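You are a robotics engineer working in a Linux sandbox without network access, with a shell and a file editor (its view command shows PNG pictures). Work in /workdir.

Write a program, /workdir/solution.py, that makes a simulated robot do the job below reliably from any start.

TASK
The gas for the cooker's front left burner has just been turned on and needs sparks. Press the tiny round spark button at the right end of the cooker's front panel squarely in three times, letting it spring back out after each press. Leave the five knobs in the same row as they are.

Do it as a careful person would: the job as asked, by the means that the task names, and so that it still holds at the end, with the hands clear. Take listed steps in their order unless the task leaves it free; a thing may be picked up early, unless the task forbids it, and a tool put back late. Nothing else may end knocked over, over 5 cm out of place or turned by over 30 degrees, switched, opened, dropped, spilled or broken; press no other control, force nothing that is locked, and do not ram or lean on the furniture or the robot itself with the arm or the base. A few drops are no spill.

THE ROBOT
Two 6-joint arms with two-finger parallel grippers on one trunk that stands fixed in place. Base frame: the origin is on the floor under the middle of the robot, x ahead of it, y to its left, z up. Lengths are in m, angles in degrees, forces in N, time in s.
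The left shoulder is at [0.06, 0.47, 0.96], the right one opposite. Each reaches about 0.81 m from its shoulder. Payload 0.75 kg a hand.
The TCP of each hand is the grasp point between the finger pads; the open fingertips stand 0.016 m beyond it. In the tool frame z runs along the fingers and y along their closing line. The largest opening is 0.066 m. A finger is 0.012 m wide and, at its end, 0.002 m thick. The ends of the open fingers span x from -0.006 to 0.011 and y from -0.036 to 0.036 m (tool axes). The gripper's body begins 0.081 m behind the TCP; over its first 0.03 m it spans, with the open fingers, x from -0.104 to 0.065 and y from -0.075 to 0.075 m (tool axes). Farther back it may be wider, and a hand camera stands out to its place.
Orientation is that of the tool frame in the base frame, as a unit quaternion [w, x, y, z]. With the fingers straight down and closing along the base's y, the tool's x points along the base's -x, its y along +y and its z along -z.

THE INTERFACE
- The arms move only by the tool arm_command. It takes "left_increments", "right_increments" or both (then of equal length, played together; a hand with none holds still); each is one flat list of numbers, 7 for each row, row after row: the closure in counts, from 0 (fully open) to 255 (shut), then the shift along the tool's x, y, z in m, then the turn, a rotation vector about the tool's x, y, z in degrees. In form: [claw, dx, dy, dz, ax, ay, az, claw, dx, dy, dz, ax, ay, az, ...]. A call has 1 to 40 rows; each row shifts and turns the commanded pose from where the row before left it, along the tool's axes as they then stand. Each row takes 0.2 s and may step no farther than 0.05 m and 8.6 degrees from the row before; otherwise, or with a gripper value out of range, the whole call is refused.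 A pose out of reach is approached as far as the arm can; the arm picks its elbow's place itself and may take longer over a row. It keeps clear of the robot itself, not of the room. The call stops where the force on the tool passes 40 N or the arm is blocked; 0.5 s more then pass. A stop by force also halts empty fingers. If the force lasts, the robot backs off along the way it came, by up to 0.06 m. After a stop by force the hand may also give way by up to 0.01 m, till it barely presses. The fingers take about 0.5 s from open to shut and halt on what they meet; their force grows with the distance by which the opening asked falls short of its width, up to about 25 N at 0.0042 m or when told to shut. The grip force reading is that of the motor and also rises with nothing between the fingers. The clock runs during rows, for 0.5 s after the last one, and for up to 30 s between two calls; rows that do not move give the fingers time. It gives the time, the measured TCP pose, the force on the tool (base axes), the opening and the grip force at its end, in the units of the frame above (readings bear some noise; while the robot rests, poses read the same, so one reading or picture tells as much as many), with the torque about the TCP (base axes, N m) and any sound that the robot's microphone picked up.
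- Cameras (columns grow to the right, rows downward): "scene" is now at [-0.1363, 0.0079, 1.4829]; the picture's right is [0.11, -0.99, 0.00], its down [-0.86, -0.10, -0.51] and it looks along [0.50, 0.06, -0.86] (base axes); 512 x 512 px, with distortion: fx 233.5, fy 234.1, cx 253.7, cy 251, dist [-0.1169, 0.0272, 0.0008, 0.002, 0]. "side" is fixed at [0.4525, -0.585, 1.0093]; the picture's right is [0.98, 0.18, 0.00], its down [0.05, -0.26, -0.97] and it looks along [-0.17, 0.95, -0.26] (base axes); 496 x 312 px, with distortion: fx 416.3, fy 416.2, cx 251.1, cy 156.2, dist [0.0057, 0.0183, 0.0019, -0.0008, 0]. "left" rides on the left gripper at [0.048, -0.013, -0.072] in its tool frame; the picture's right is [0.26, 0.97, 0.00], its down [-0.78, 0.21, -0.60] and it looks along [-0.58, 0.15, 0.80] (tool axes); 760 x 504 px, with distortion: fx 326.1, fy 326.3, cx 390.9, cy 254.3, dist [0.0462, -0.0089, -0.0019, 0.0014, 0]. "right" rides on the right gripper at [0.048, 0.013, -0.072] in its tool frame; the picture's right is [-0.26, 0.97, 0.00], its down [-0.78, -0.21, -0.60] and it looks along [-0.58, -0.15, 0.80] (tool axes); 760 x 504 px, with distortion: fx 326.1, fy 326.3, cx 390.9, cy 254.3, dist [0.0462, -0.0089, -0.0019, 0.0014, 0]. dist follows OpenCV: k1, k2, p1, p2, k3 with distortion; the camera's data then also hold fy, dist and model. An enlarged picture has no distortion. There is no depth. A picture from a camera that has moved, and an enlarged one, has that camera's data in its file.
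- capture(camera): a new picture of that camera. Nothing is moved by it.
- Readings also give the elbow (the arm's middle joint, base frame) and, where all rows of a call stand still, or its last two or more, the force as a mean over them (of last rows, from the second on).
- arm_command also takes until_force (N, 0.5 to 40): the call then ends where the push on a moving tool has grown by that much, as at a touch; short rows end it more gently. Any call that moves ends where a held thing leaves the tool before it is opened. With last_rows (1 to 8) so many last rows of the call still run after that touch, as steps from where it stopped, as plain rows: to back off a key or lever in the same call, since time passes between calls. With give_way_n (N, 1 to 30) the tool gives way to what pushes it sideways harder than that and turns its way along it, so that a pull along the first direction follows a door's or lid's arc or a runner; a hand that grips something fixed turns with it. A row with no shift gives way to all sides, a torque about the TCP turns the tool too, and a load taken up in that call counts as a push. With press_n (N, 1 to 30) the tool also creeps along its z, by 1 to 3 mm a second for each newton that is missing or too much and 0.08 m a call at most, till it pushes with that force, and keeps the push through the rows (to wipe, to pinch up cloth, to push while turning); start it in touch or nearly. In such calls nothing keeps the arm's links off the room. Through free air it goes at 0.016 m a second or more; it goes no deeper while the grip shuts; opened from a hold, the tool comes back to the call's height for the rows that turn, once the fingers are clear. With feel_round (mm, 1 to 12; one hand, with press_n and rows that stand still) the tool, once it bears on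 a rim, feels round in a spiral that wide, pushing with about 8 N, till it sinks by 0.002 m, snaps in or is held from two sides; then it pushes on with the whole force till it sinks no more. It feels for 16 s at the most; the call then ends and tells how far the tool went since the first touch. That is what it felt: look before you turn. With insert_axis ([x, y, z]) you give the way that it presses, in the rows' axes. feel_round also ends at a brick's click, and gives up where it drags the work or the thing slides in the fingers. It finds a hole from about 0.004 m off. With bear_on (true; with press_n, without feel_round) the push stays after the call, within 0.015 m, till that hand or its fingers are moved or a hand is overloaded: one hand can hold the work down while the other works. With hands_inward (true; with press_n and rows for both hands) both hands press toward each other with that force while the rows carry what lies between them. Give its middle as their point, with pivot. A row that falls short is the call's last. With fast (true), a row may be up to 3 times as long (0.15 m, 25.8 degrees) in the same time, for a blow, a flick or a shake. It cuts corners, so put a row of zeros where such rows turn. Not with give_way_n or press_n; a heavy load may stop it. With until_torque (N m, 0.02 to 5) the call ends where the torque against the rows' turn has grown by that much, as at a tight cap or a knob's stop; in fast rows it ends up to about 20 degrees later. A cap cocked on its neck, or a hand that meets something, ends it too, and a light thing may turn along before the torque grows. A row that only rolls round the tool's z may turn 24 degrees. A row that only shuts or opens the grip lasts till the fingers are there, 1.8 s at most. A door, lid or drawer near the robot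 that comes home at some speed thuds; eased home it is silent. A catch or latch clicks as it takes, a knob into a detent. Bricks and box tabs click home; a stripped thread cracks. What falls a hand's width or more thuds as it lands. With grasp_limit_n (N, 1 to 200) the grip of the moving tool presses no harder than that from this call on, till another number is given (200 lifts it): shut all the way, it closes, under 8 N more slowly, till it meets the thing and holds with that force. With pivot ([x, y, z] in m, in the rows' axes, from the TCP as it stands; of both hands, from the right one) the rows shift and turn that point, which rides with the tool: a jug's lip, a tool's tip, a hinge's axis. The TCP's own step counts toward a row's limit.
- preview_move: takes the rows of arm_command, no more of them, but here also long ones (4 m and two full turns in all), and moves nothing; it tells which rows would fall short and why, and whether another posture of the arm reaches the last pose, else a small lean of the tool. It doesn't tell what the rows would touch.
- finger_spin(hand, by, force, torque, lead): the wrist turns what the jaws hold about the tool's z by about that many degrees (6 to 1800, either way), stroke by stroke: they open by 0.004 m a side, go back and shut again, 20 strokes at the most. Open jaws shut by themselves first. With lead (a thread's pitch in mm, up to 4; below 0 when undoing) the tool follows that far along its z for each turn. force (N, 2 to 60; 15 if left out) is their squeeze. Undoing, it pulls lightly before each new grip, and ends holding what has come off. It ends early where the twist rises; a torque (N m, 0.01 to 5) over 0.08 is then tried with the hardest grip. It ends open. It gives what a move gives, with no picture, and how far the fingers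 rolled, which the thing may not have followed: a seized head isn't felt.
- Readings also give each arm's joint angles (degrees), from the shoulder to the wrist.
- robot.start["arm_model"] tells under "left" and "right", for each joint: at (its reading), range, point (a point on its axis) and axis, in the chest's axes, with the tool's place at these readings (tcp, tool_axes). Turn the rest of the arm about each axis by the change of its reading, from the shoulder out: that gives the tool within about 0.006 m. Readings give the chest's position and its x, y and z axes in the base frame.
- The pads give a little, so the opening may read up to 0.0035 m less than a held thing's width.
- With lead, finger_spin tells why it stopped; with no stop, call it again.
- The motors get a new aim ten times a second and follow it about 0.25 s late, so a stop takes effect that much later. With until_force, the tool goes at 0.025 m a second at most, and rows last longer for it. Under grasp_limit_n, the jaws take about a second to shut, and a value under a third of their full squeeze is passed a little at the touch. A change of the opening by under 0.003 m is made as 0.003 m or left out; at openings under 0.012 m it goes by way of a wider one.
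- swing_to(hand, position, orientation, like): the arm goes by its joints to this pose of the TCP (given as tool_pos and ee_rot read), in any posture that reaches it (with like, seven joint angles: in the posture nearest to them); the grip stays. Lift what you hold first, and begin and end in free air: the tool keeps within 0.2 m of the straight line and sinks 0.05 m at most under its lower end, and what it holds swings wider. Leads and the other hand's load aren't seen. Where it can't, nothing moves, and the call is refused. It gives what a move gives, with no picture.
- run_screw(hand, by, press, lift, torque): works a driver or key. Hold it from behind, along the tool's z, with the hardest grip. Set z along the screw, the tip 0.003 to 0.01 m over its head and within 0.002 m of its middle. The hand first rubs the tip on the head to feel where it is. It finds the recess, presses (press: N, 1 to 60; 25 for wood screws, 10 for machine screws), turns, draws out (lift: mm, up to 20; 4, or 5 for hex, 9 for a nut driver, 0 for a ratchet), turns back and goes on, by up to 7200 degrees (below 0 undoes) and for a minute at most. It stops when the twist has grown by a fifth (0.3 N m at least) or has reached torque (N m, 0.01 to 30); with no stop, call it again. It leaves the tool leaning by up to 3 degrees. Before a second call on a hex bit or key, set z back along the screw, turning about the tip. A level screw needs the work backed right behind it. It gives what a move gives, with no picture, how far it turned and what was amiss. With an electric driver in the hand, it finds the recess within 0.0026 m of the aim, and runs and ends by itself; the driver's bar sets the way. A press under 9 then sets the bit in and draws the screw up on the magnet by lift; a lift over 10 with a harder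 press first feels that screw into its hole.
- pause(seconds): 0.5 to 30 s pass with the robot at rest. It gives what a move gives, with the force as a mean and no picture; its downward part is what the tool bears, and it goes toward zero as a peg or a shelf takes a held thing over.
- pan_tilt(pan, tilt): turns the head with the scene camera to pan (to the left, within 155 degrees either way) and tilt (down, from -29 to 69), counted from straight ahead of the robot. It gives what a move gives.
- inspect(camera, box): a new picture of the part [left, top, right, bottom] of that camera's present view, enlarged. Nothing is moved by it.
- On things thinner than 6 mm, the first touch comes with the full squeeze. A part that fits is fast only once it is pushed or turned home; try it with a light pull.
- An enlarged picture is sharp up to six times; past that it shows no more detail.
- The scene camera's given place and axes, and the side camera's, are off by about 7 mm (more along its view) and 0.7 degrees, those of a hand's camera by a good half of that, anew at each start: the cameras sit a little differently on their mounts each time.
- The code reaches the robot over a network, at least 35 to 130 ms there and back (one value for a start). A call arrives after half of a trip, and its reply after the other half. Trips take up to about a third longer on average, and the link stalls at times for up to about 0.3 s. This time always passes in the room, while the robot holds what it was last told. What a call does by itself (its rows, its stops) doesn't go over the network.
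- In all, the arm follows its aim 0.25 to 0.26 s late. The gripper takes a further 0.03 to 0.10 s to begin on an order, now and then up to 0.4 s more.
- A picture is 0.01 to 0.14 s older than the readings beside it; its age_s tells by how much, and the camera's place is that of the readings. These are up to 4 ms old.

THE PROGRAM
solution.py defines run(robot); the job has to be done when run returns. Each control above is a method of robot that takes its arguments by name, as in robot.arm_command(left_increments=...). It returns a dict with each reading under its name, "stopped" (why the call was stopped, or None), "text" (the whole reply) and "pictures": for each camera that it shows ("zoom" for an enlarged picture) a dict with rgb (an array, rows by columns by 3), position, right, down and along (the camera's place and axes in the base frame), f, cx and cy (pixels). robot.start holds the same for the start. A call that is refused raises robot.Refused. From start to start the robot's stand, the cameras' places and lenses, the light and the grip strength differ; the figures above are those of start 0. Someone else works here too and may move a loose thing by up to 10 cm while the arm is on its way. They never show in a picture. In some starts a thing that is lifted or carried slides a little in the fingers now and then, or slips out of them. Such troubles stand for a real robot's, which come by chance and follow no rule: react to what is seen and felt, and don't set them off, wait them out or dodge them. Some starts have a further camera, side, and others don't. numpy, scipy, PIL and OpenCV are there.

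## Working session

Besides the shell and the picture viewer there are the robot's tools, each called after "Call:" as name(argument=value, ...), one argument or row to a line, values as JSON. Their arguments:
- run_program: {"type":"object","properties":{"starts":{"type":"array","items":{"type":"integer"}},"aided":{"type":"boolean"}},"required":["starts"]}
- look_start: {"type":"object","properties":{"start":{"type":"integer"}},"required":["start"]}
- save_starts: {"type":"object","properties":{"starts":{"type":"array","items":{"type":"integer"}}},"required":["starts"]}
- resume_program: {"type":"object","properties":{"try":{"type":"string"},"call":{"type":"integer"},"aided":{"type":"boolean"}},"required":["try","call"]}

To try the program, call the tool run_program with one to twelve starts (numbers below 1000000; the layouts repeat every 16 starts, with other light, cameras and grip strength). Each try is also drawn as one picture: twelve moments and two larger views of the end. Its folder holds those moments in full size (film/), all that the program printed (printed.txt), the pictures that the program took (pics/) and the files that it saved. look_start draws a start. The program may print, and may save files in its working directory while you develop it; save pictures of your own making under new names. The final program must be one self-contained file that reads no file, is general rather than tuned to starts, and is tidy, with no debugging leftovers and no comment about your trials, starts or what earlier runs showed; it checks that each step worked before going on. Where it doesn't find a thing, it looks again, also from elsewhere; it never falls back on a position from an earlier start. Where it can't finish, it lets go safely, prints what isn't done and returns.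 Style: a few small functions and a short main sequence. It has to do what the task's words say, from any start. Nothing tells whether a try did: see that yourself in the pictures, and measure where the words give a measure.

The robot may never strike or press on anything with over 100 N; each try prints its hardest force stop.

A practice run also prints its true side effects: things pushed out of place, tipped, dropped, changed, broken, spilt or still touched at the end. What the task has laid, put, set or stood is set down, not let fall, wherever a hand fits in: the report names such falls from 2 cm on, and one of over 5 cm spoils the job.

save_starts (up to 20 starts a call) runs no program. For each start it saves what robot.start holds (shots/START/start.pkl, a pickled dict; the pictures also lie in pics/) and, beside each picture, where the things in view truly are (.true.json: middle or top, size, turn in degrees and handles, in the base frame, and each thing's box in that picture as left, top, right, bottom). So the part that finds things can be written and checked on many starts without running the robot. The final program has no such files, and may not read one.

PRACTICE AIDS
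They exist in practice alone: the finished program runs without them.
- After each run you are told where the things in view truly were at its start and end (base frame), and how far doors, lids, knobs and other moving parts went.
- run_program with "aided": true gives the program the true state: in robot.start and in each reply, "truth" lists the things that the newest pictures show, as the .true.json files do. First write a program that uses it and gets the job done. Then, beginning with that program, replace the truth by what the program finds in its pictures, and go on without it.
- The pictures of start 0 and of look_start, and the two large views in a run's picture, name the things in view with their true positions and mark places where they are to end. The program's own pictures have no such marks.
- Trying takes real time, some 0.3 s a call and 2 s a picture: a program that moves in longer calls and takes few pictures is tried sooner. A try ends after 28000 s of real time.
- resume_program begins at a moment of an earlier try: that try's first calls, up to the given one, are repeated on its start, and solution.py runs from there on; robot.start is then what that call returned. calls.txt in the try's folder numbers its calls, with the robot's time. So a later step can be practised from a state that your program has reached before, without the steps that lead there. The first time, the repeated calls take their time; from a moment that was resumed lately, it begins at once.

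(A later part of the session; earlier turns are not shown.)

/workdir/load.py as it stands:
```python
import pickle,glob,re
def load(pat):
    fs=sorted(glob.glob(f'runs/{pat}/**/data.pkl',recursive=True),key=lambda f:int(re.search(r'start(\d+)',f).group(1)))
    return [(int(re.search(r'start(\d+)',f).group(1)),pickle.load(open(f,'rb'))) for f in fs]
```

View /workdir/pics/a.png

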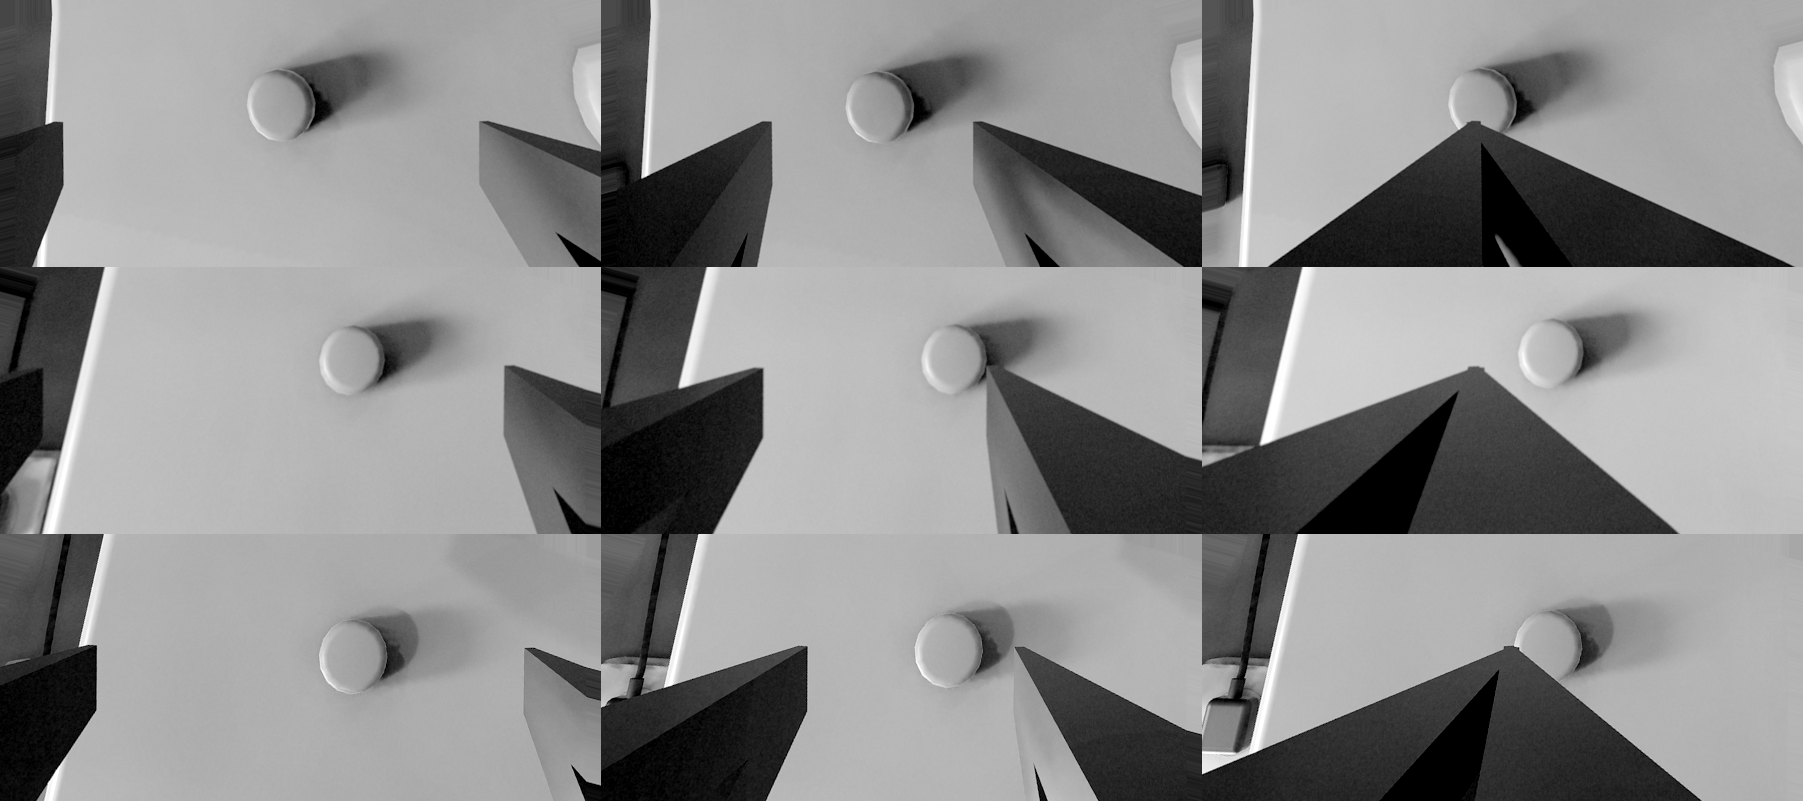

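```bash
cd /workdir; cat > core.py <<'E'
"""Press the cooker's spark button three times.

The head camera finds the front panel. The hand camera then measures the button against the
fingertips, since the arm's own readings are too far off for so small a target. The shut fingers
go in along the button's axis, and a press counts when its click is heard.
"""
import cv2
import numpy as np
from scipy import ndimage, signal
from scipy.spatial.transform import Rotation

PRESSES = 3
AHEAD, LEFT, UP = np.eye(3)

# The cooker's panel faces the robot. Its measures are in m, to the left of and above the button.
PANEL_Y, PANEL_Z = (-0.065, 0.455), (-0.055, 0.068)
KNOBS_Y = 0.085 + 0.07 * np.arange(5)
BUTTON_RADIUS, BUTTON_HEIGHT = 0.007, 0.008

# The robot.
SIDE = {"left": 1, "right": -1}
OPEN, HALF_OPEN, SHUT = 0, 110, 255
FINGER_CORNER = np.array([0.006, 0.0, 0.016])  # the fingertips' corner nearest the camera, tool frame
CORNER_TO_TIP = np.array([-0.008, 0.0, 0.0])  # from there to the spot that meets the button
STAND_EDGE = 0.215  # with the wrist behind this x, a lowered forearm touches the robot's stand
FORCE_LIMIT = 34


class NotDone(Exception):
    """A step failed, and the job can't go on."""


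# Seeing

def flat_view(pic, centre, half, res, right=-LEFT, down=-UP):
    """Log brightness of a picture resampled onto a plane, and the point that each sample lies at."""
    a, b = np.meshgrid(*(np.arange(-round(h / res), round(h / res) + 1) * res for h in half))
    points = centre + a[..., None] * right + b[..., None] * down
    seen = (points - pic["position"]) @ camera_turn(pic).as_matrix()
    pixels = (seen[..., :2] / seen[..., 2:] * pic["f"] + [pic["cx"], pic["cy"]]).astype(np.float32)
    grey = np.log(pic["rgb"].mean(axis=2, dtype=np.float32) + 8)
    return cv2.remap(grey, pixels, None, cv2.INTER_LINEAR, borderMode=cv2.BORDER_REPLICATE), points


def camera_turn(pic):
    return Rotation.from_matrix(np.column_stack([pic["right"], pic["down"], pic["along"]]))


def find_panel(pic, res=0.004):
    """Rough place of the button, from a light band with five knobs on it; None if there is none."""
    y, z = np.meshgrid(np.arange(0.48, -0.09, -res), np.arange(0.088, -0.075, -res))
    front = (PANEL_Y[0] < y) & (y < PANEL_Y[1]) & (z < PANEL_Z[1])
    band = (front * np.where(z > PANEL_Z[0], 1, 0.5)).astype(np.float32)
    at_button = np.unravel_index(np.hypot(y, z).argmin(), y.shape)
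    fits = []
    for x in np.arange(0.3, 0.8, res):
        centre = pic["position"] + pic["along"] * (x - pic["position"][0]) / pic["along"][0]
        view, points = flat_view(pic, centre, (0.7, 0.3), res)
        _, score, _, (col, row) = cv2.minMaxLoc(cv2.matchTemplate(view, band, cv2.TM_CCOEFF_NORMED))
        patch = np.s_[row:row + y.shape[0], col:col + y.shape[1]]
        fits.append((score, view[patch].copy(), points[patch][at_button] - BUTTON_HEIGHT * AHEAD))
    score, view, button = max(fits, key=lambda fit: fit[0])
    relief = ndimage.gaussian_filter(ndimage.gaussian_gradient_magnitude(view, 0.7), 1)
    knobs = sum(np.exp(-(np.hypot(y - k, z + 0.008) / 0.025) ** 2) for k in KNOBS_Y)
    inner = (np.abs(z) < 0.04) & (np.abs(y - np.mean(PANEL_Y)) < 0.24)
    DBG('panel', button, score, np.corrcoef(relief[inner], knobs[inner])[0, 1])
    return button if score > 0.7 and np.corrcoef(relief[inner], knobs[inner])[0, 1] > 0.4 else None


def rim_scores(view, radii):
    """For each radius and centre, how well a sharp outward drop in brightness runs all round."""
    detail = view - ndimage.gaussian_filter(view, 1.5)
    down, right = np.gradient(ndimage.gaussian_filter(detail, 0.7))
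    slope = (right + 1j * down) / (np.hypot(right, down) + 0.002)
    y, x = np.mgrid[-60:61, -60:61]
    rings = (np.exp(-0.5 * ((np.hypot(x, y) - radius) / 0.8) ** 2) for radius in radii)
    inward = np.exp(-1j * np.arctan2(y, x))
    return np.array([signal.fftconvolve(slope, inward * ring / ring.sum(), "same").real for ring in rings])


def find_button(pic, guess, reach, res=0.0002):
    """Middle of the button's face, ranged by its size; None if it isn't within reach of the guess."""
    view, points = flat_view(pic, guess, (reach, reach), res)
    radii = np.arange(25, 48)
    scores = rim_scores(view, radii)
    k, row, col = np.unravel_index(scores.argmax(), scores.shape)
    DBG('  rim', scores.max(), radii[k], second(scores, row, col))
    if scores.max() < 0.2:
        return None
    radius = res * np.average(radii, weights=np.clip(scores.max(axis=(1, 2)) - 0.75 * scores.max(), 0, None))
    return pic["position"] + (points[row, col] - pic["position"]) * BUTTON_RADIUS / radius


def find_finger_corner(view, level):
    """Row and column of the inner corner of a dark finger that enters a view from its lower left."""
    labels, _ = ndimage.label(view < level)
    rows, cols = np.nonzero(labels == np.bincount(labels[labels > 0], minlength=2).argmax())
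    if len(rows) == 0:
        return None
    end = cols[rows < rows.min() + 4]
    return (rows.min(), end.max()) if rows.min() > 0 and np.ptp(end) < 35 else None


def find_fingertip(pic, arm, res=0.0001):
    """Where the shut fingers will end (tool frame), from the parted ones before the bare panel."""
    x, y, _ = arm.rotation.as_matrix().T
    view, points = flat_view(pic, arm.position + arm.rotation.apply(FINGER_CORNER), (0.036, 0.015), res, y, -x)
    view = ndimage.gaussian_filter(view, 1.5)
    middle, corners = view.shape[1] // 2, []
    for half in np.s_[:, :middle], np.s_[:, :middle:-1]:
        corner = find_finger_corner(view[half], np.median(view[half][:60]) - 0.45)
        DBG('  corner', corner)
        if corner is None:
            return None
        corners.append(points[half][corner])
    gap = corners[1] - corners[0]
    scale = arm.opening / np.linalg.norm(gap)
    DBG('  gap', gap @ x, scale)
    if abs(gap @ x) > 0.0015 or not 0.85 < scale < 1.15:
        return None
    corner = pic["position"] + (np.mean(corners, axis=0) - pic["position"]) * scale
    return arm.rotation.inv().apply(corner - arm.position) + CORNER_TO_TIP


# Moving

def facing(pitch, yaw=0):
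    """Fingers ahead, tipped down by pitch and swung left by yaw, with the camera under them."""
    return Rotation.from_euler("ZY", [yaw, 90 + pitch], degrees=True)


class Arm:
    """One arm: its latest readings, and moves of its fingertip."""

    def __init__(self, robot, hand):
        self.robot, self.hand = robot, hand
        self.tip_offset = FINGER_CORNER + CORNER_TO_TIP
        self.clicks = 0
        self.read(robot.start)
        self.camera = robot.start["pictures"][hand]
        self.mount = self.rotation.inv().apply(self.camera["position"] - self.position)
        self.mount_turn = self.rotation.inv() * camera_turn(self.camera)

    @property
    def tip(self):
        return self.position + self.rotation.apply(self.tip_offset)

    def read(self, reply):
        self.position = np.array(reply[self.hand + "_tool_pos"])
        self.rotation = Rotation.from_quat(np.roll(reply[self.hand + "_ee_rot"], -1))
        self.opening = reply[self.hand + "_width"]
        self.force = np.linalg.norm(reply[self.hand + "_wrist_force"])
        self.stopped = reply["stopped"]
        self.clicks += sum(line.count("click") for line in reply["text"].splitlines() if line.startswith("heard"))

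    def command(self, rows):
        self.read(self.robot.arm_command(**{self.hand + "_increments": [float(v) for row in rows for v in row]}))

    def shift(self, by, claw):
        """A short step, given in the base's axes."""
        self.command([[claw, *self.rotation.inv().apply(by), 0, 0, 0]])

    def go(self, tip, rotation, claw, step=0.03):
        """A straight move through free air."""
        way = tip - rotation.apply(self.tip_offset) - self.position
        turn = (self.rotation.inv() * rotation).as_rotvec(degrees=True)
        n = 1 + int(max(np.linalg.norm(way) / step, np.linalg.norm(turn) / 6))
        axes = [self.rotation * Rotation.from_rotvec(turn * i / n, degrees=True) for i in range(n)]
        self.command([[claw, *now.inv().apply(way / n), *turn / n] for now in axes])
        if self.stopped:
            raise NotDone(f"the {self.hand} arm was stopped on its way ({self.stopped})")

    def look(self, point):
        """An enlarged hand picture round a point; the pose is updated to that of the picture."""
        seen = self.mount_turn.inv().apply(self.rotation.inv().apply(point - self.position) - self.mount)
        pixel = seen[:2] / seen[2] * self.camera["f"] + [self.camera["cx"], self.camera["cy"]]
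        half = np.array([150, 100])
        pixel = np.clip(pixel, half, self.camera["rgb"].shape[1::-1] - half).astype(int)
        pic = self.robot.inspect(camera=self.hand, box=np.r_[pixel - half, pixel + half].tolist())["pictures"]["zoom"]
        self.rotation = camera_turn(pic) * self.mount_turn.inv()
        self.position = pic["position"] - self.rotation.apply(self.mount)
        return pic

    def squarest(self, tip, clearance, stroke=0.0):
        """The orientation nearest to straight ahead that reaches tip and a stroke beyond it.

        The shoulder's range and the edge of the robot's stand keep the hand from lying quite level.
        """
        model = self.robot.start["arm_model"][self.hand]
        shoulder, elbow, wrist = np.array(model["point"])[[1, 3, 5]]
        upper, fore, hand = np.linalg.norm([elbow - shoulder, wrist - elbow, model["tcp"] - wrist], axis=1)
        lowest = np.degrees(np.arcsin((elbow - shoulder)[2] / upper)) + model["at"][1] - model["range"][1][1]
        options = [facing(pitch, -SIDE[self.hand] * yaw) for pitch in range(6, 76) for yaw in range(0, 13, 2)]
        for rotation in sorted(options, key=lambda option: -option.apply(UP)[0]):
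            wrist_at = tip - rotation.apply(self.tip_offset + hand * UP)
            span = wrist_at + stroke * AHEAD - shoulder - self.robot.start["chest position"]
            length = np.linalg.norm(span)
            if wrist_at[0] < STAND_EDGE + clearance or length > 0.97 * (upper + fore):
                continue
            bend = np.arccos((upper ** 2 + length ** 2 - fore ** 2) / (2 * upper * length))
            if np.degrees(np.arcsin(span[2] / length) + bend) > lowest + 2:
                return rotation
        raise NotDone(f"the {self.hand} arm can't reach the button")


# Steps

def park(arm):
    """Hand back and up, then out to its own side, clear of the cooker and of the head's view."""
    arm.go(np.array([0.31, arm.tip[1], 0.93]), facing(80), OPEN, 0.045)
    arm.go(np.array([0.27, 0.42 * SIDE[arm.hand], 0.96]), facing(90), OPEN, 0.045)


def locate_panel(robot):
    """Turn the head until it sees the panel; gives the button's rough place."""
    scene = robot.start["pictures"]["scene"]
    middle = scene["rgb"].shape[0] // 2
    half = min(int(0.6 * scene["f"]), middle)
    for pan, tilt in (10, 50), (25, 45), (-10, 45), (10, 35), (10, 62):
        robot.pan_tilt(pan=pan, tilt=tilt)
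        reply = robot.inspect(camera="scene", box=[middle - half, middle - half, middle + half, middle + half])
        button = find_panel(reply["pictures"]["zoom"])
        if button is not None:
            return button
    raise NotDone("the cooker's panel wasn't found")


def sight_button(arm, guess):
    """Bring the hand before the panel and find the button with its camera."""
    arm.go(np.array([guess[0] - 0.12, guess[1], guess[2] + 0.17]), facing(65), OPEN)
    for left, up in (0, 0.01), (0.03, 0.01), (-0.03, 0.01), (0, 0.04):
        place = guess + [-0.07, left, up]
        arm.go(place, arm.squarest(place, 0.045), OPEN)
        button = find_button(arm.look(guess + left * LEFT), guess + left * LEFT, 0.055)
        if button is not None:
            return button
    raise NotDone("the button wasn't found")


def look_again(arm, button, claw):
    """The button's place from close by; where it doesn't show, from a little to each side."""
    for aside in None, [-0.004, 0.008, 0], [0, -0.016, 0], [0, 0.008, 0.012]:
        if aside:
            arm.shift(aside, claw)
        found = find_button(arm.look(button), button, 0.035)
        if found is not None:
            return found
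        claw = OPEN
    raise NotDone("the button was lost from view")


def measure_fingertip(arm, button):
    """Hold the parted fingers before the bare panel above the button and measure their ends."""
    for left, up in (0, 0.028), (0, 0.028), (-0.008, 0.034), (0.008, 0.024):
        place = button + [-0.04, left, up]
        arm.go(place, arm.squarest(place, 0.035), HALF_OPEN, 0.015)
        tip_offset = find_fingertip(arm.look(arm.tip), arm)
        button = look_again(arm, button, HALF_OPEN)
        if tip_offset is not None:
            arm.tip_offset = tip_offset
            return button
    raise NotDone("the fingertips weren't found in the hand's picture")


def creep(arm, button, forward, claw):
    """One step along the button's axis that also draws the fingertip toward that axis."""
    across = np.clip(0.7 * (button - arm.tip)[1:], -0.006, 0.006)
    arm.shift([forward, *across], claw)


def line_up(arm, button, gap=0.012):
    """Settle on the button's axis just before it, confirmed by a fresh picture."""
    for _ in range(4):
        for _ in range(12):
            off = button - arm.tip
            if abs(off[0] - gap) < 0.003 and np.linalg.norm(off[1:]) < 0.0015:
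                break
            creep(arm, button, np.clip(off[0] - gap, -0.004, 0.004), HALF_OPEN)
        button = look_again(arm, button, HALF_OPEN)
        off = button - arm.tip
        DBG('lined', off * 1000, button * 1000)
        if abs(off[0] - gap) < 0.005 and np.linalg.norm(off[1:]) < 0.002:
            return button
    raise NotDone("the fingertip wouldn't settle before the button")


def press(arm, button):
    """Push in until the button clicks and is home, then draw back to let it spring out."""
    arm.shift(np.zeros(3), SHUT)
    before = arm.clicks
    for _ in range(22):
        depth = (arm.tip - button)[0]
        if arm.clicks > before or arm.stopped or arm.force > FORCE_LIMIT or depth > 0.011:
            break
        creep(arm, button, 0.003 if depth < -0.005 else 0.002, SHUT)
    if arm.clicks > before and not arm.stopped and arm.force < FORCE_LIMIT - 6:
        arm.shift(0.003 * AHEAD, SHUT)
    deepest = arm.tip[0]
    for _ in range(4):
        arm.shift(-0.012 * AHEAD, SHUT)
        if arm.tip[0] < min(deepest - 0.016, button[0] - 0.012):
            return
    raise NotDone("the finger didn't come off the button")


def withdraw(arm):
    """Back away from the panel, tipping the hand so that the forearm stays off the stand."""
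    if arm.tip[2] < 0.85:
        place = arm.tip + [-0.03, 0, 0.05]
        arm.go(place, arm.squarest(place, 0.05), SHUT)
        arm.go(place + [-0.04, 0, 0.12], facing(70), SHUT)
    park(arm)


def run(robot):
    arms = [Arm(robot, hand) for hand in SIDE]
    arm = None
    try:
        for each in arms:
            park(each)
        button = locate_panel(robot)
        arm = arms[0] if button[1] > 0 else arms[1]
        button = sight_button(arm, button)
        button = measure_fingertip(arm, button)
        place = button - 0.027 * AHEAD
        arm.go(place + 0.004 * UP, arm.squarest(place, 0.02, stroke=0.031), HALF_OPEN, 0.01)
        button = look_again(arm, button, HALF_OPEN)
        for _ in range(PRESSES + 4):
            button = line_up(arm, button)
            press(arm, button)
            if arm.clicks >= PRESSES:
                break
        else:
            raise NotDone("the button didn't click")
        print(f"Pressed the spark button {arm.clicks} times.")
    except (NotDone, robot.Refused) as trouble:
        print(f"Not done: {trouble}; {arm.clicks if arm else 0} of {PRESSES} presses were made.")
    try:
        if arm:
            withdraw(arm)
    except (NotDone, robot.Refused) as trouble:
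        print(f"The hand isn't back at its side: {trouble}.")
E
cat > dev_tail.py <<'E'

# ---- development logging
np.set_printoptions(precision=3, suppress=True, linewidth=200)
LOG = []
def DBG(*a):
    LOG.append(' '.join(str(np.round(v, 3)) if isinstance(v, (float, np.floating)) else str(v) for v in a))
def second(scores, row, col):
    s = scores.max(0).copy(); s[max(0, row-25):row+25, max(0, col-25):col+25] = 0
    return s.max()
STATE = {'b': None}
_read, _creep, _run, _press = Arm.read, creep, run, press
def read(self, reply):
    _read(self, reply)
    h = self.hand
    extra = [l for l in reply['text'].split('\n') if not l.startswith(('left', 'right', 'chest', 'head', 'time'))]
    now = [t['now'] for t in reply.get('truth', []) if t['name'] == 'spark button']
    z = self.rotation.apply(UP)
    wx = (self.position - 0.2 * z)[0]
    rel = ((self.tip - STATE['b']) * 1000).round(1) if STATE['b'] is not None else self.tip
    DBG(f"{reply['time_s']:5.1f}", h[0], rel, 'F', reply[h + '_wrist_force'], 'q', reply[h + '_joint angles'][1], 'tilt %.1f' % np.degrees(np.arccos(z[0])), 'wx %.3f' % wx, 'w', self.opening, now or '', extra or '')
Arm.read = read
def creep(arm, button, forward, claw):
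    STATE['b'] = button
    _creep(arm, button, forward, claw)
def press(arm, button):
    STATE['b'] = button
    DBG('PRESS', arm.tip_offset * 1000)
    _press(arm, button)
def run(robot):
    try:
        _run(robot)
    finally:
        open('log.txt', 'w').write('\n'.join(LOG) + '\n')
E
cat core.py dev_tail.py > solution.py
cat > t6.py <<'E'
from solution import *; import solution, types
from load import *
for i,d in load('005_*'):
    pic,p,q,w=d[130]
    arm=types.SimpleNamespace(position=p,rotation=Rotation.from_quat(q),opening=w)
    print(i,find_panel(d['scene']['pictures']['zoom']),find_fingertip(pic,arm), find_button(d['first'],d['b0'],0.055), find_button(d['close'][0],d['b'],0.035))
for i,d in load('003_*'):
    print(i,find_button(d['zoom']['pictures']['zoom'],d['b'],0.055),solution.LOG.pop())
print('\n'.join(solution.LOG))
E
python3 t6.py
```

```text
0 [0.508 0.042 0.717] [-0.002 -0.004  0.021] [0.539 0.074 0.712] [0.556 0.07  0.716]
1 [ 0.472 -0.016  0.712] None [ 0.47  -0.025  0.713] [ 0.472 -0.024  0.713]
3 [ 0.528 -0.055  0.71 ] [0.    0.001 0.019] [ 0.524 -0.039  0.716] [ 0.515 -0.042  0.715]
2 [0.493 0.041 0.714]   rim 0.317 33 0.306
3 [ 0.528 -0.038  0.717]   rim 0.378 31 0.371
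4 [0.54  0.07  0.712]   rim 0.494 32 0.343
5 [ 0.492 -0.021  0.744]   rim 0.297 32 0.292
6 [0.466 0.018 0.723]   rim 0.617 37 0.306
7 [ 0.519 -0.078  0.706]   rim 0.605 36 0.323
8 [0.532 0.06  0.715]   rim 0.537 34 0.38
9 [0.475 0.019 0.715]   rim 0.37 41 0.334
10 [0.493 0.053 0.712]   rim 0.375 34 0.31
11 [ 0.549 -0.071  0.719]   rim 0.324 32 0.306
12 [0.457 0.056 0.707]   rim 0.52 39 0.327
13 [ 0.512 -0.046  0.714]   rim 0.51 39 0.329
panel [0.508 0.042 0.717] 0.869 0.719
  corner (np.int64(132), np.int64(165))
  corner (np.int64(132), np.int64(252))
  gap 0.0 1.056
  rim 0.551 30 0.441
  rim 0.491 32 0.326
panel [ 0.472 -0.016  0.712] 0.876 0.651
  corner None
  rim 0.646 35 0.223
  rim 0.666 35 0.29
panel [ 0.528 -0.055  0.71 ] 0.879 0.725
  corner (np.int64(118), np.int64(219))
  corner (np.int64(118), np.int64(191))
  gap -0.0 1.029
  rim 0.417 32 0.292
  rim 0.403 34 0.331
```

```bash
cd /workdir && cat core.py && cat dev_tail.py && cat load.py && cat t6.py
```

```text
"""Press the cooker's spark button three times.

The head camera finds the front panel. The hand camera then measures the button against the
fingertips, since the arm's own readings are too far off for so small a target. The shut fingers
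go in along the button's axis, and a press counts when its click is heard.
"""
import cv2
import numpy as np
from scipy import ndimage, signal
from scipy.spatial.transform import Rotation

PRESSES = 3
AHEAD, LEFT, UP = np.eye(3)

# The cooker's panel faces the robot. Its measures are in m, to the left of and above the button.
PANEL_Y, PANEL_Z = (-0.065, 0.455), (-0.055, 0.068)
KNOBS_Y = 0.085 + 0.07 * np.arange(5)
BUTTON_RADIUS, BUTTON_HEIGHT = 0.007, 0.008

# The robot.
SIDE = {"left": 1, "right": -1}
OPEN, HALF_OPEN, SHUT = 0, 110, 255
FINGER_CORNER = np.array([0.006, 0.0, 0.016])  # the fingertips' corner nearest the camera, tool frame
CORNER_TO_TIP = np.array([-0.008, 0.0, 0.0])  # from there to the spot that meets the button
STAND_EDGE = 0.215  # with the wrist behind this x, a lowered forearm touches the robot's stand
FORCE_LIMIT = 34


class NotDone(Exception):
    """A step failed, and the job can't go on."""


# Seeing

def flat_view(pic, centre, half, res, right=-LEFT, down=-UP):
    """Log brightness of a picture resampled onto a plane, and the point that each sample lies at."""
    a, b = np.meshgrid(*(np.arange(-round(h / res), round(h / res) + 1) * res for h in half))
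    points = centre + a[..., None] * right + b[..., None] * down
    seen = (points - pic["position"]) @ camera_turn(pic).as_matrix()
    pixels = (seen[..., :2] / seen[..., 2:] * pic["f"] + [pic["cx"], pic["cy"]]).astype(np.float32)
    grey = np.log(pic["rgb"].mean(axis=2, dtype=np.float32) + 8)
    return cv2.remap(grey, pixels, None, cv2.INTER_LINEAR, borderMode=cv2.BORDER_REPLICATE), points


def camera_turn(pic):
    return Rotation.from_matrix(np.column_stack([pic["right"], pic["down"], pic["along"]]))


def find_panel(pic, res=0.004):
    """Rough place of the button, from a light band with five knobs on it; None if there is none."""
    y, z = np.meshgrid(np.arange(0.48, -0.09, -res), np.arange(0.088, -0.075, -res))
    front = (PANEL_Y[0] < y) & (y < PANEL_Y[1]) & (z < PANEL_Z[1])
    band = (front * np.where(z > PANEL_Z[0], 1, 0.5)).astype(np.float32)
    at_button = np.unravel_index(np.hypot(y, z).argmin(), y.shape)
    fits = []
    for x in np.arange(0.3, 0.8, res):
        centre = pic["position"] + pic["along"] * (x - pic["position"][0]) / pic["along"][0]
        view, points = flat_view(pic, centre, (0.7, 0.3), res)
        _, score, _, (col, row) = cv2.minMaxLoc(cv2.matchTemplate(view, band, cv2.TM_CCOEFF_NORMED))
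        patch = np.s_[row:row + y.shape[0], col:col + y.shape[1]]
        fits.append((score, view[patch].copy(), points[patch][at_button] - BUTTON_HEIGHT * AHEAD))
    score, view, button = max(fits, key=lambda fit: fit[0])
    relief = ndimage.gaussian_filter(ndimage.gaussian_gradient_magnitude(view, 0.7), 1)
    knobs = sum(np.exp(-(np.hypot(y - k, z + 0.008) / 0.025) ** 2) for k in KNOBS_Y)
    inner = (np.abs(z) < 0.04) & (np.abs(y - np.mean(PANEL_Y)) < 0.24)
    DBG('panel', button, score, np.corrcoef(relief[inner], knobs[inner])[0, 1])
    return button if score > 0.7 and np.corrcoef(relief[inner], knobs[inner])[0, 1] > 0.4 else None


def rim_scores(view, radii):
    """For each radius and centre, how well a sharp outward drop in brightness runs all round."""
    detail = view - ndimage.gaussian_filter(view, 1.5)
    down, right = np.gradient(ndimage.gaussian_filter(detail, 0.7))
    slope = (right + 1j * down) / (np.hypot(right, down) + 0.002)
    y, x = np.mgrid[-60:61, -60:61]
    rings = (np.exp(-0.5 * ((np.hypot(x, y) - radius) / 0.8) ** 2) for radius in radii)
    inward = np.exp(-1j * np.arctan2(y, x))
    return np.array([signal.fftconvolve(slope, inward * ring / ring.sum(), "same").real for ring in rings])


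def find_button(pic, guess, reach, res=0.0002):
    """Middle of the button's face, ranged by its size; None if it isn't within reach of the guess."""
    view, points = flat_view(pic, guess, (reach, reach), res)
    radii = np.arange(25, 48)
    scores = rim_scores(view, radii)
    k, row, col = np.unravel_index(scores.argmax(), scores.shape)
    DBG('  rim', scores.max(), radii[k], second(scores, row, col))
    if scores.max() < 0.2:
        return None
    radius = res * np.average(radii, weights=np.clip(scores.max(axis=(1, 2)) - 0.75 * scores.max(), 0, None))
    return pic["position"] + (points[row, col] - pic["position"]) * BUTTON_RADIUS / radius


def find_finger_corner(view, level):
    """Row and column of the inner corner of a dark finger that enters a view from its lower left."""
    labels, _ = ndimage.label(view < level)
    rows, cols = np.nonzero(labels == np.bincount(labels[labels > 0], minlength=2).argmax())
    if len(rows) == 0:
        return None
    end = cols[rows < rows.min() + 4]
    return (rows.min(), end.max()) if rows.min() > 0 and np.ptp(end) < 35 else None


def find_fingertip(pic, arm, res=0.0001):
    """Where the shut fingers will end (tool frame), from the parted ones before the bare panel."""
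    x, y, _ = arm.rotation.as_matrix().T
    view, points = flat_view(pic, arm.position + arm.rotation.apply(FINGER_CORNER), (0.036, 0.015), res, y, -x)
    view = ndimage.gaussian_filter(view, 1.5)
    middle, corners = view.shape[1] // 2, []
    for half in np.s_[:, :middle], np.s_[:, :middle:-1]:
        corner = find_finger_corner(view[half], np.median(view[half][:60]) - 0.45)
        DBG('  corner', corner)
        if corner is None:
            return None
        corners.append(points[half][corner])
    gap = corners[1] - corners[0]
    scale = arm.opening / np.linalg.norm(gap)
    DBG('  gap', gap @ x, scale)
    if abs(gap @ x) > 0.0015 or not 0.85 < scale < 1.15:
        return None
    corner = pic["position"] + (np.mean(corners, axis=0) - pic["position"]) * scale
    return arm.rotation.inv().apply(corner - arm.position) + CORNER_TO_TIP


# Moving

def facing(pitch, yaw=0):
    """Fingers ahead, tipped down by pitch and swung left by yaw, with the camera under them."""
    return Rotation.from_euler("ZY", [yaw, 90 + pitch], degrees=True)


class Arm:
    """One arm: its latest readings, and moves of its fingertip."""

    def __init__(self, robot, hand):
        self.robot, self.hand = robot, hand
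        self.tip_offset = FINGER_CORNER + CORNER_TO_TIP
        self.clicks = 0
        self.read(robot.start)
        self.camera = robot.start["pictures"][hand]
        self.mount = self.rotation.inv().apply(self.camera["position"] - self.position)
        self.mount_turn = self.rotation.inv() * camera_turn(self.camera)

    @property
    def tip(self):
        return self.position + self.rotation.apply(self.tip_offset)

    def read(self, reply):
        self.position = np.array(reply[self.hand + "_tool_pos"])
        self.rotation = Rotation.from_quat(np.roll(reply[self.hand + "_ee_rot"], -1))
        self.opening = reply[self.hand + "_width"]
        self.force = np.linalg.norm(reply[self.hand + "_wrist_force"])
        self.stopped = reply["stopped"]
        self.clicks += sum(line.count("click") for line in reply["text"].splitlines() if line.startswith("heard"))

    def command(self, rows):
        self.read(self.robot.arm_command(**{self.hand + "_increments": [float(v) for row in rows for v in row]}))

    def shift(self, by, claw):
        """A short step, given in the base's axes."""
        self.command([[claw, *self.rotation.inv().apply(by), 0, 0, 0]])

    def go(self, tip, rotation, claw, step=0.03):
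        """A straight move through free air."""
        way = tip - rotation.apply(self.tip_offset) - self.position
        turn = (self.rotation.inv() * rotation).as_rotvec(degrees=True)
        n = 1 + int(max(np.linalg.norm(way) / step, np.linalg.norm(turn) / 6))
        axes = [self.rotation * Rotation.from_rotvec(turn * i / n, degrees=True) for i in range(n)]
        self.command([[claw, *now.inv().apply(way / n), *turn / n] for now in axes])
        if self.stopped:
            raise NotDone(f"the {self.hand} arm was stopped on its way ({self.stopped})")

    def look(self, point):
        """An enlarged hand picture round a point; the pose is updated to that of the picture."""
        seen = self.mount_turn.inv().apply(self.rotation.inv().apply(point - self.position) - self.mount)
        pixel = seen[:2] / seen[2] * self.camera["f"] + [self.camera["cx"], self.camera["cy"]]
        half = np.array([150, 100])
        pixel = np.clip(pixel, half, self.camera["rgb"].shape[1::-1] - half).astype(int)
        pic = self.robot.inspect(camera=self.hand, box=np.r_[pixel - half, pixel + half].tolist())["pictures"]["zoom"]
        self.rotation = camera_turn(pic) * self.mount_turn.inv()
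        self.position = pic["position"] - self.rotation.apply(self.mount)
        return pic

    def squarest(self, tip, clearance, stroke=0.0):
        """The orientation nearest to straight ahead that reaches tip and a stroke beyond it.

        The shoulder's range and the edge of the robot's stand keep the hand from lying quite level.
        """
        model = self.robot.start["arm_model"][self.hand]
        shoulder, elbow, wrist = np.array(model["point"])[[1, 3, 5]]
        upper, fore, hand = np.linalg.norm([elbow - shoulder, wrist - elbow, model["tcp"] - wrist], axis=1)
        lowest = np.degrees(np.arcsin((elbow - shoulder)[2] / upper)) + model["at"][1] - model["range"][1][1]
        options = [facing(pitch, -SIDE[self.hand] * yaw) for pitch in range(6, 76) for yaw in range(0, 13, 2)]
        for rotation in sorted(options, key=lambda option: -option.apply(UP)[0]):
            wrist_at = tip - rotation.apply(self.tip_offset + hand * UP)
            span = wrist_at + stroke * AHEAD - shoulder - self.robot.start["chest position"]
            length = np.linalg.norm(span)
            if wrist_at[0] < STAND_EDGE + clearance or length > 0.97 * (upper + fore):
                continue
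            bend = np.arccos((upper ** 2 + length ** 2 - fore ** 2) / (2 * upper * length))
            if np.degrees(np.arcsin(span[2] / length) + bend) > lowest + 2:
                return rotation
        raise NotDone(f"the {self.hand} arm can't reach the button")


# Steps

def park(arm):
    """Hand back and up, then out to its own side, clear of the cooker and of the head's view."""
    arm.go(np.array([0.31, arm.tip[1], 0.93]), facing(80), OPEN, 0.045)
    arm.go(np.array([0.27, 0.42 * SIDE[arm.hand], 0.96]), facing(90), OPEN, 0.045)


def locate_panel(robot):
    """Turn the head until it sees the panel; gives the button's rough place."""
    scene = robot.start["pictures"]["scene"]
    middle = scene["rgb"].shape[0] // 2
    half = min(int(0.6 * scene["f"]), middle)
    for pan, tilt in (10, 50), (25, 45), (-10, 45), (10, 35), (10, 62):
        robot.pan_tilt(pan=pan, tilt=tilt)
        reply = robot.inspect(camera="scene", box=[middle - half, middle - half, middle + half, middle + half])
        button = find_panel(reply["pictures"]["zoom"])
        if button is not None:
            return button
    raise NotDone("the cooker's panel wasn't found")


def sight_button(arm, guess):
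    """Bring the hand before the panel and find the button with its camera."""
    arm.go(np.array([guess[0] - 0.12, guess[1], guess[2] + 0.17]), facing(65), OPEN)
    for left, up in (0, 0.01), (0.03, 0.01), (-0.03, 0.01), (0, 0.04):
        place = guess + [-0.07, left, up]
        arm.go(place, arm.squarest(place, 0.045), OPEN)
        button = find_button(arm.look(guess + left * LEFT), guess + left * LEFT, 0.055)
        if button is not None:
            return button
    raise NotDone("the button wasn't found")


def look_again(arm, button, claw):
    """The button's place from close by; where it doesn't show, from a little to each side."""
    for aside in None, [-0.004, 0.008, 0], [0, -0.016, 0], [0, 0.008, 0.012]:
        if aside:
            arm.shift(aside, claw)
        found = find_button(arm.look(button), button, 0.035)
        if found is not None:
            return found
        claw = OPEN
    raise NotDone("the button was lost from view")


def measure_fingertip(arm, button):
    """Hold the parted fingers before the bare panel above the button and measure their ends."""
    for left, up in (0, 0.028), (0, 0.028), (-0.008, 0.034), (0.008, 0.024):
        place = button + [-0.04, left, up]
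        arm.go(place, arm.squarest(place, 0.035), HALF_OPEN, 0.015)
        tip_offset = find_fingertip(arm.look(arm.tip), arm)
        button = look_again(arm, button, HALF_OPEN)
        if tip_offset is not None:
            arm.tip_offset = tip_offset
            return button
    raise NotDone("the fingertips weren't found in the hand's picture")


def creep(arm, button, forward, claw):
    """One step along the button's axis that also draws the fingertip toward that axis."""
    across = np.clip(0.7 * (button - arm.tip)[1:], -0.006, 0.006)
    arm.shift([forward, *across], claw)


def line_up(arm, button, gap=0.012):
    """Settle on the button's axis just before it, confirmed by a fresh picture."""
    for _ in range(4):
        for _ in range(12):
            off = button - arm.tip
            if abs(off[0] - gap) < 0.003 and np.linalg.norm(off[1:]) < 0.0015:
                break
            creep(arm, button, np.clip(off[0] - gap, -0.004, 0.004), HALF_OPEN)
        button = look_again(arm, button, HALF_OPEN)
        off = button - arm.tip
        DBG('lined', off * 1000, button * 1000)
        if abs(off[0] - gap) < 0.005 and np.linalg.norm(off[1:]) < 0.002:
            return button
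    raise NotDone("the fingertip wouldn't settle before the button")


def press(arm, button):
    """Push in until the button clicks and is home, then draw back to let it spring out."""
    arm.shift(np.zeros(3), SHUT)
    before = arm.clicks
    for _ in range(22):
        depth = (arm.tip - button)[0]
        if arm.clicks > before or arm.stopped or arm.force > FORCE_LIMIT or depth > 0.011:
            break
        creep(arm, button, 0.003 if depth < -0.005 else 0.002, SHUT)
    if arm.clicks > before and not arm.stopped and arm.force < FORCE_LIMIT - 6:
        arm.shift(0.003 * AHEAD, SHUT)
    deepest = arm.tip[0]
    for _ in range(4):
        arm.shift(-0.012 * AHEAD, SHUT)
        if arm.tip[0] < min(deepest - 0.016, button[0] - 0.012):
            return
    raise NotDone("the finger didn't come off the button")


def withdraw(arm):
    """Back away from the panel, tipping the hand so that the forearm stays off the stand."""
    if arm.tip[2] < 0.85:
        place = arm.tip + [-0.03, 0, 0.05]
        arm.go(place, arm.squarest(place, 0.05), SHUT)
        arm.go(place + [-0.04, 0, 0.12], facing(70), SHUT)
    park(arm)


def run(robot):
    arms = [Arm(robot, hand) for hand in SIDE]
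    arm = None
    try:
        for each in arms:
            park(each)
        button = locate_panel(robot)
        arm = arms[0] if button[1] > 0 else arms[1]
        button = sight_button(arm, button)
        button = measure_fingertip(arm, button)
        place = button - 0.027 * AHEAD
        arm.go(place + 0.004 * UP, arm.squarest(place, 0.02, stroke=0.031), HALF_OPEN, 0.01)
        button = look_again(arm, button, HALF_OPEN)
        for _ in range(PRESSES + 4):
            button = line_up(arm, button)
            press(arm, button)
            if arm.clicks >= PRESSES:
                break
        else:
            raise NotDone("the button didn't click")
        print(f"Pressed the spark button {arm.clicks} times.")
    except (NotDone, robot.Refused) as trouble:
        print(f"Not done: {trouble}; {arm.clicks if arm else 0} of {PRESSES} presses were made.")
    try:
        if arm:
            withdraw(arm)
    except (NotDone, robot.Refused) as trouble:
        print(f"The hand isn't back at its side: {trouble}.")

# ---- development logging
np.set_printoptions(precision=3, suppress=True, linewidth=200)
LOG = []
def DBG(*a):
    LOG.append(' '.join(str(np.round(v, 3)) if isinstance(v, (float, np.floating)) else str(v) for v in a))
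def second(scores, row, col):
    s = scores.max(0).copy(); s[max(0, row-25):row+25, max(0, col-25):col+25] = 0
    return s.max()
STATE = {'b': None}
_read, _creep, _run, _press = Arm.read, creep, run, press
def read(self, reply):
    _read(self, reply)
    h = self.hand
    extra = [l for l in reply['text'].split('\n') if not l.startswith(('left', 'right', 'chest', 'head', 'time'))]
    now = [t['now'] for t in reply.get('truth', []) if t['name'] == 'spark button']
    z = self.rotation.apply(UP)
    wx = (self.position - 0.2 * z)[0]
    rel = ((self.tip - STATE['b']) * 1000).round(1) if STATE['b'] is not None else self.tip
    DBG(f"{reply['time_s']:5.1f}", h[0], rel, 'F', reply[h + '_wrist_force'], 'q', reply[h + '_joint angles'][1], 'tilt %.1f' % np.degrees(np.arccos(z[0])), 'wx %.3f' % wx, 'w', self.opening, now or '', extra or '')
Arm.read = read
def creep(arm, button, forward, claw):
    STATE['b'] = button
    _creep(arm, button, forward, claw)
def press(arm, button):
    STATE['b'] = button
    DBG('PRESS', arm.tip_offset * 1000)
    _press(arm, button)
def run(robot):
    try:
        _run(robot)
    finally:
        open('log.txt', 'w').write('\n'.join(LOG) + '\n')
import pickle,glob,re
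def load(pat):
    fs=sorted(glob.glob(f'runs/{pat}/**/data.pkl',recursive=True),key=lambda f:int(re.search(r'start(\d+)',f).group(1)))
    return [(int(re.search(r'start(\d+)',f).group(1)),pickle.load(open(f,'rb'))) for f in fs]
from solution import *; import solution, types
from load import *
for i,d in load('005_*'):
    pic,p,q,w=d[130]
    arm=types.SimpleNamespace(position=p,rotation=Rotation.from_quat(q),opening=w)
    print(i,find_panel(d['scene']['pictures']['zoom']),find_fingertip(pic,arm), find_button(d['first'],d['b0'],0.055), find_button(d['close'][0],d['b'],0.035))
for i,d in load('003_*'):
    print(i,find_button(d['zoom']['pictures']['zoom'],d['b'],0.055),solution.LOG.pop())
print('\n'.join(solution.LOG))
```

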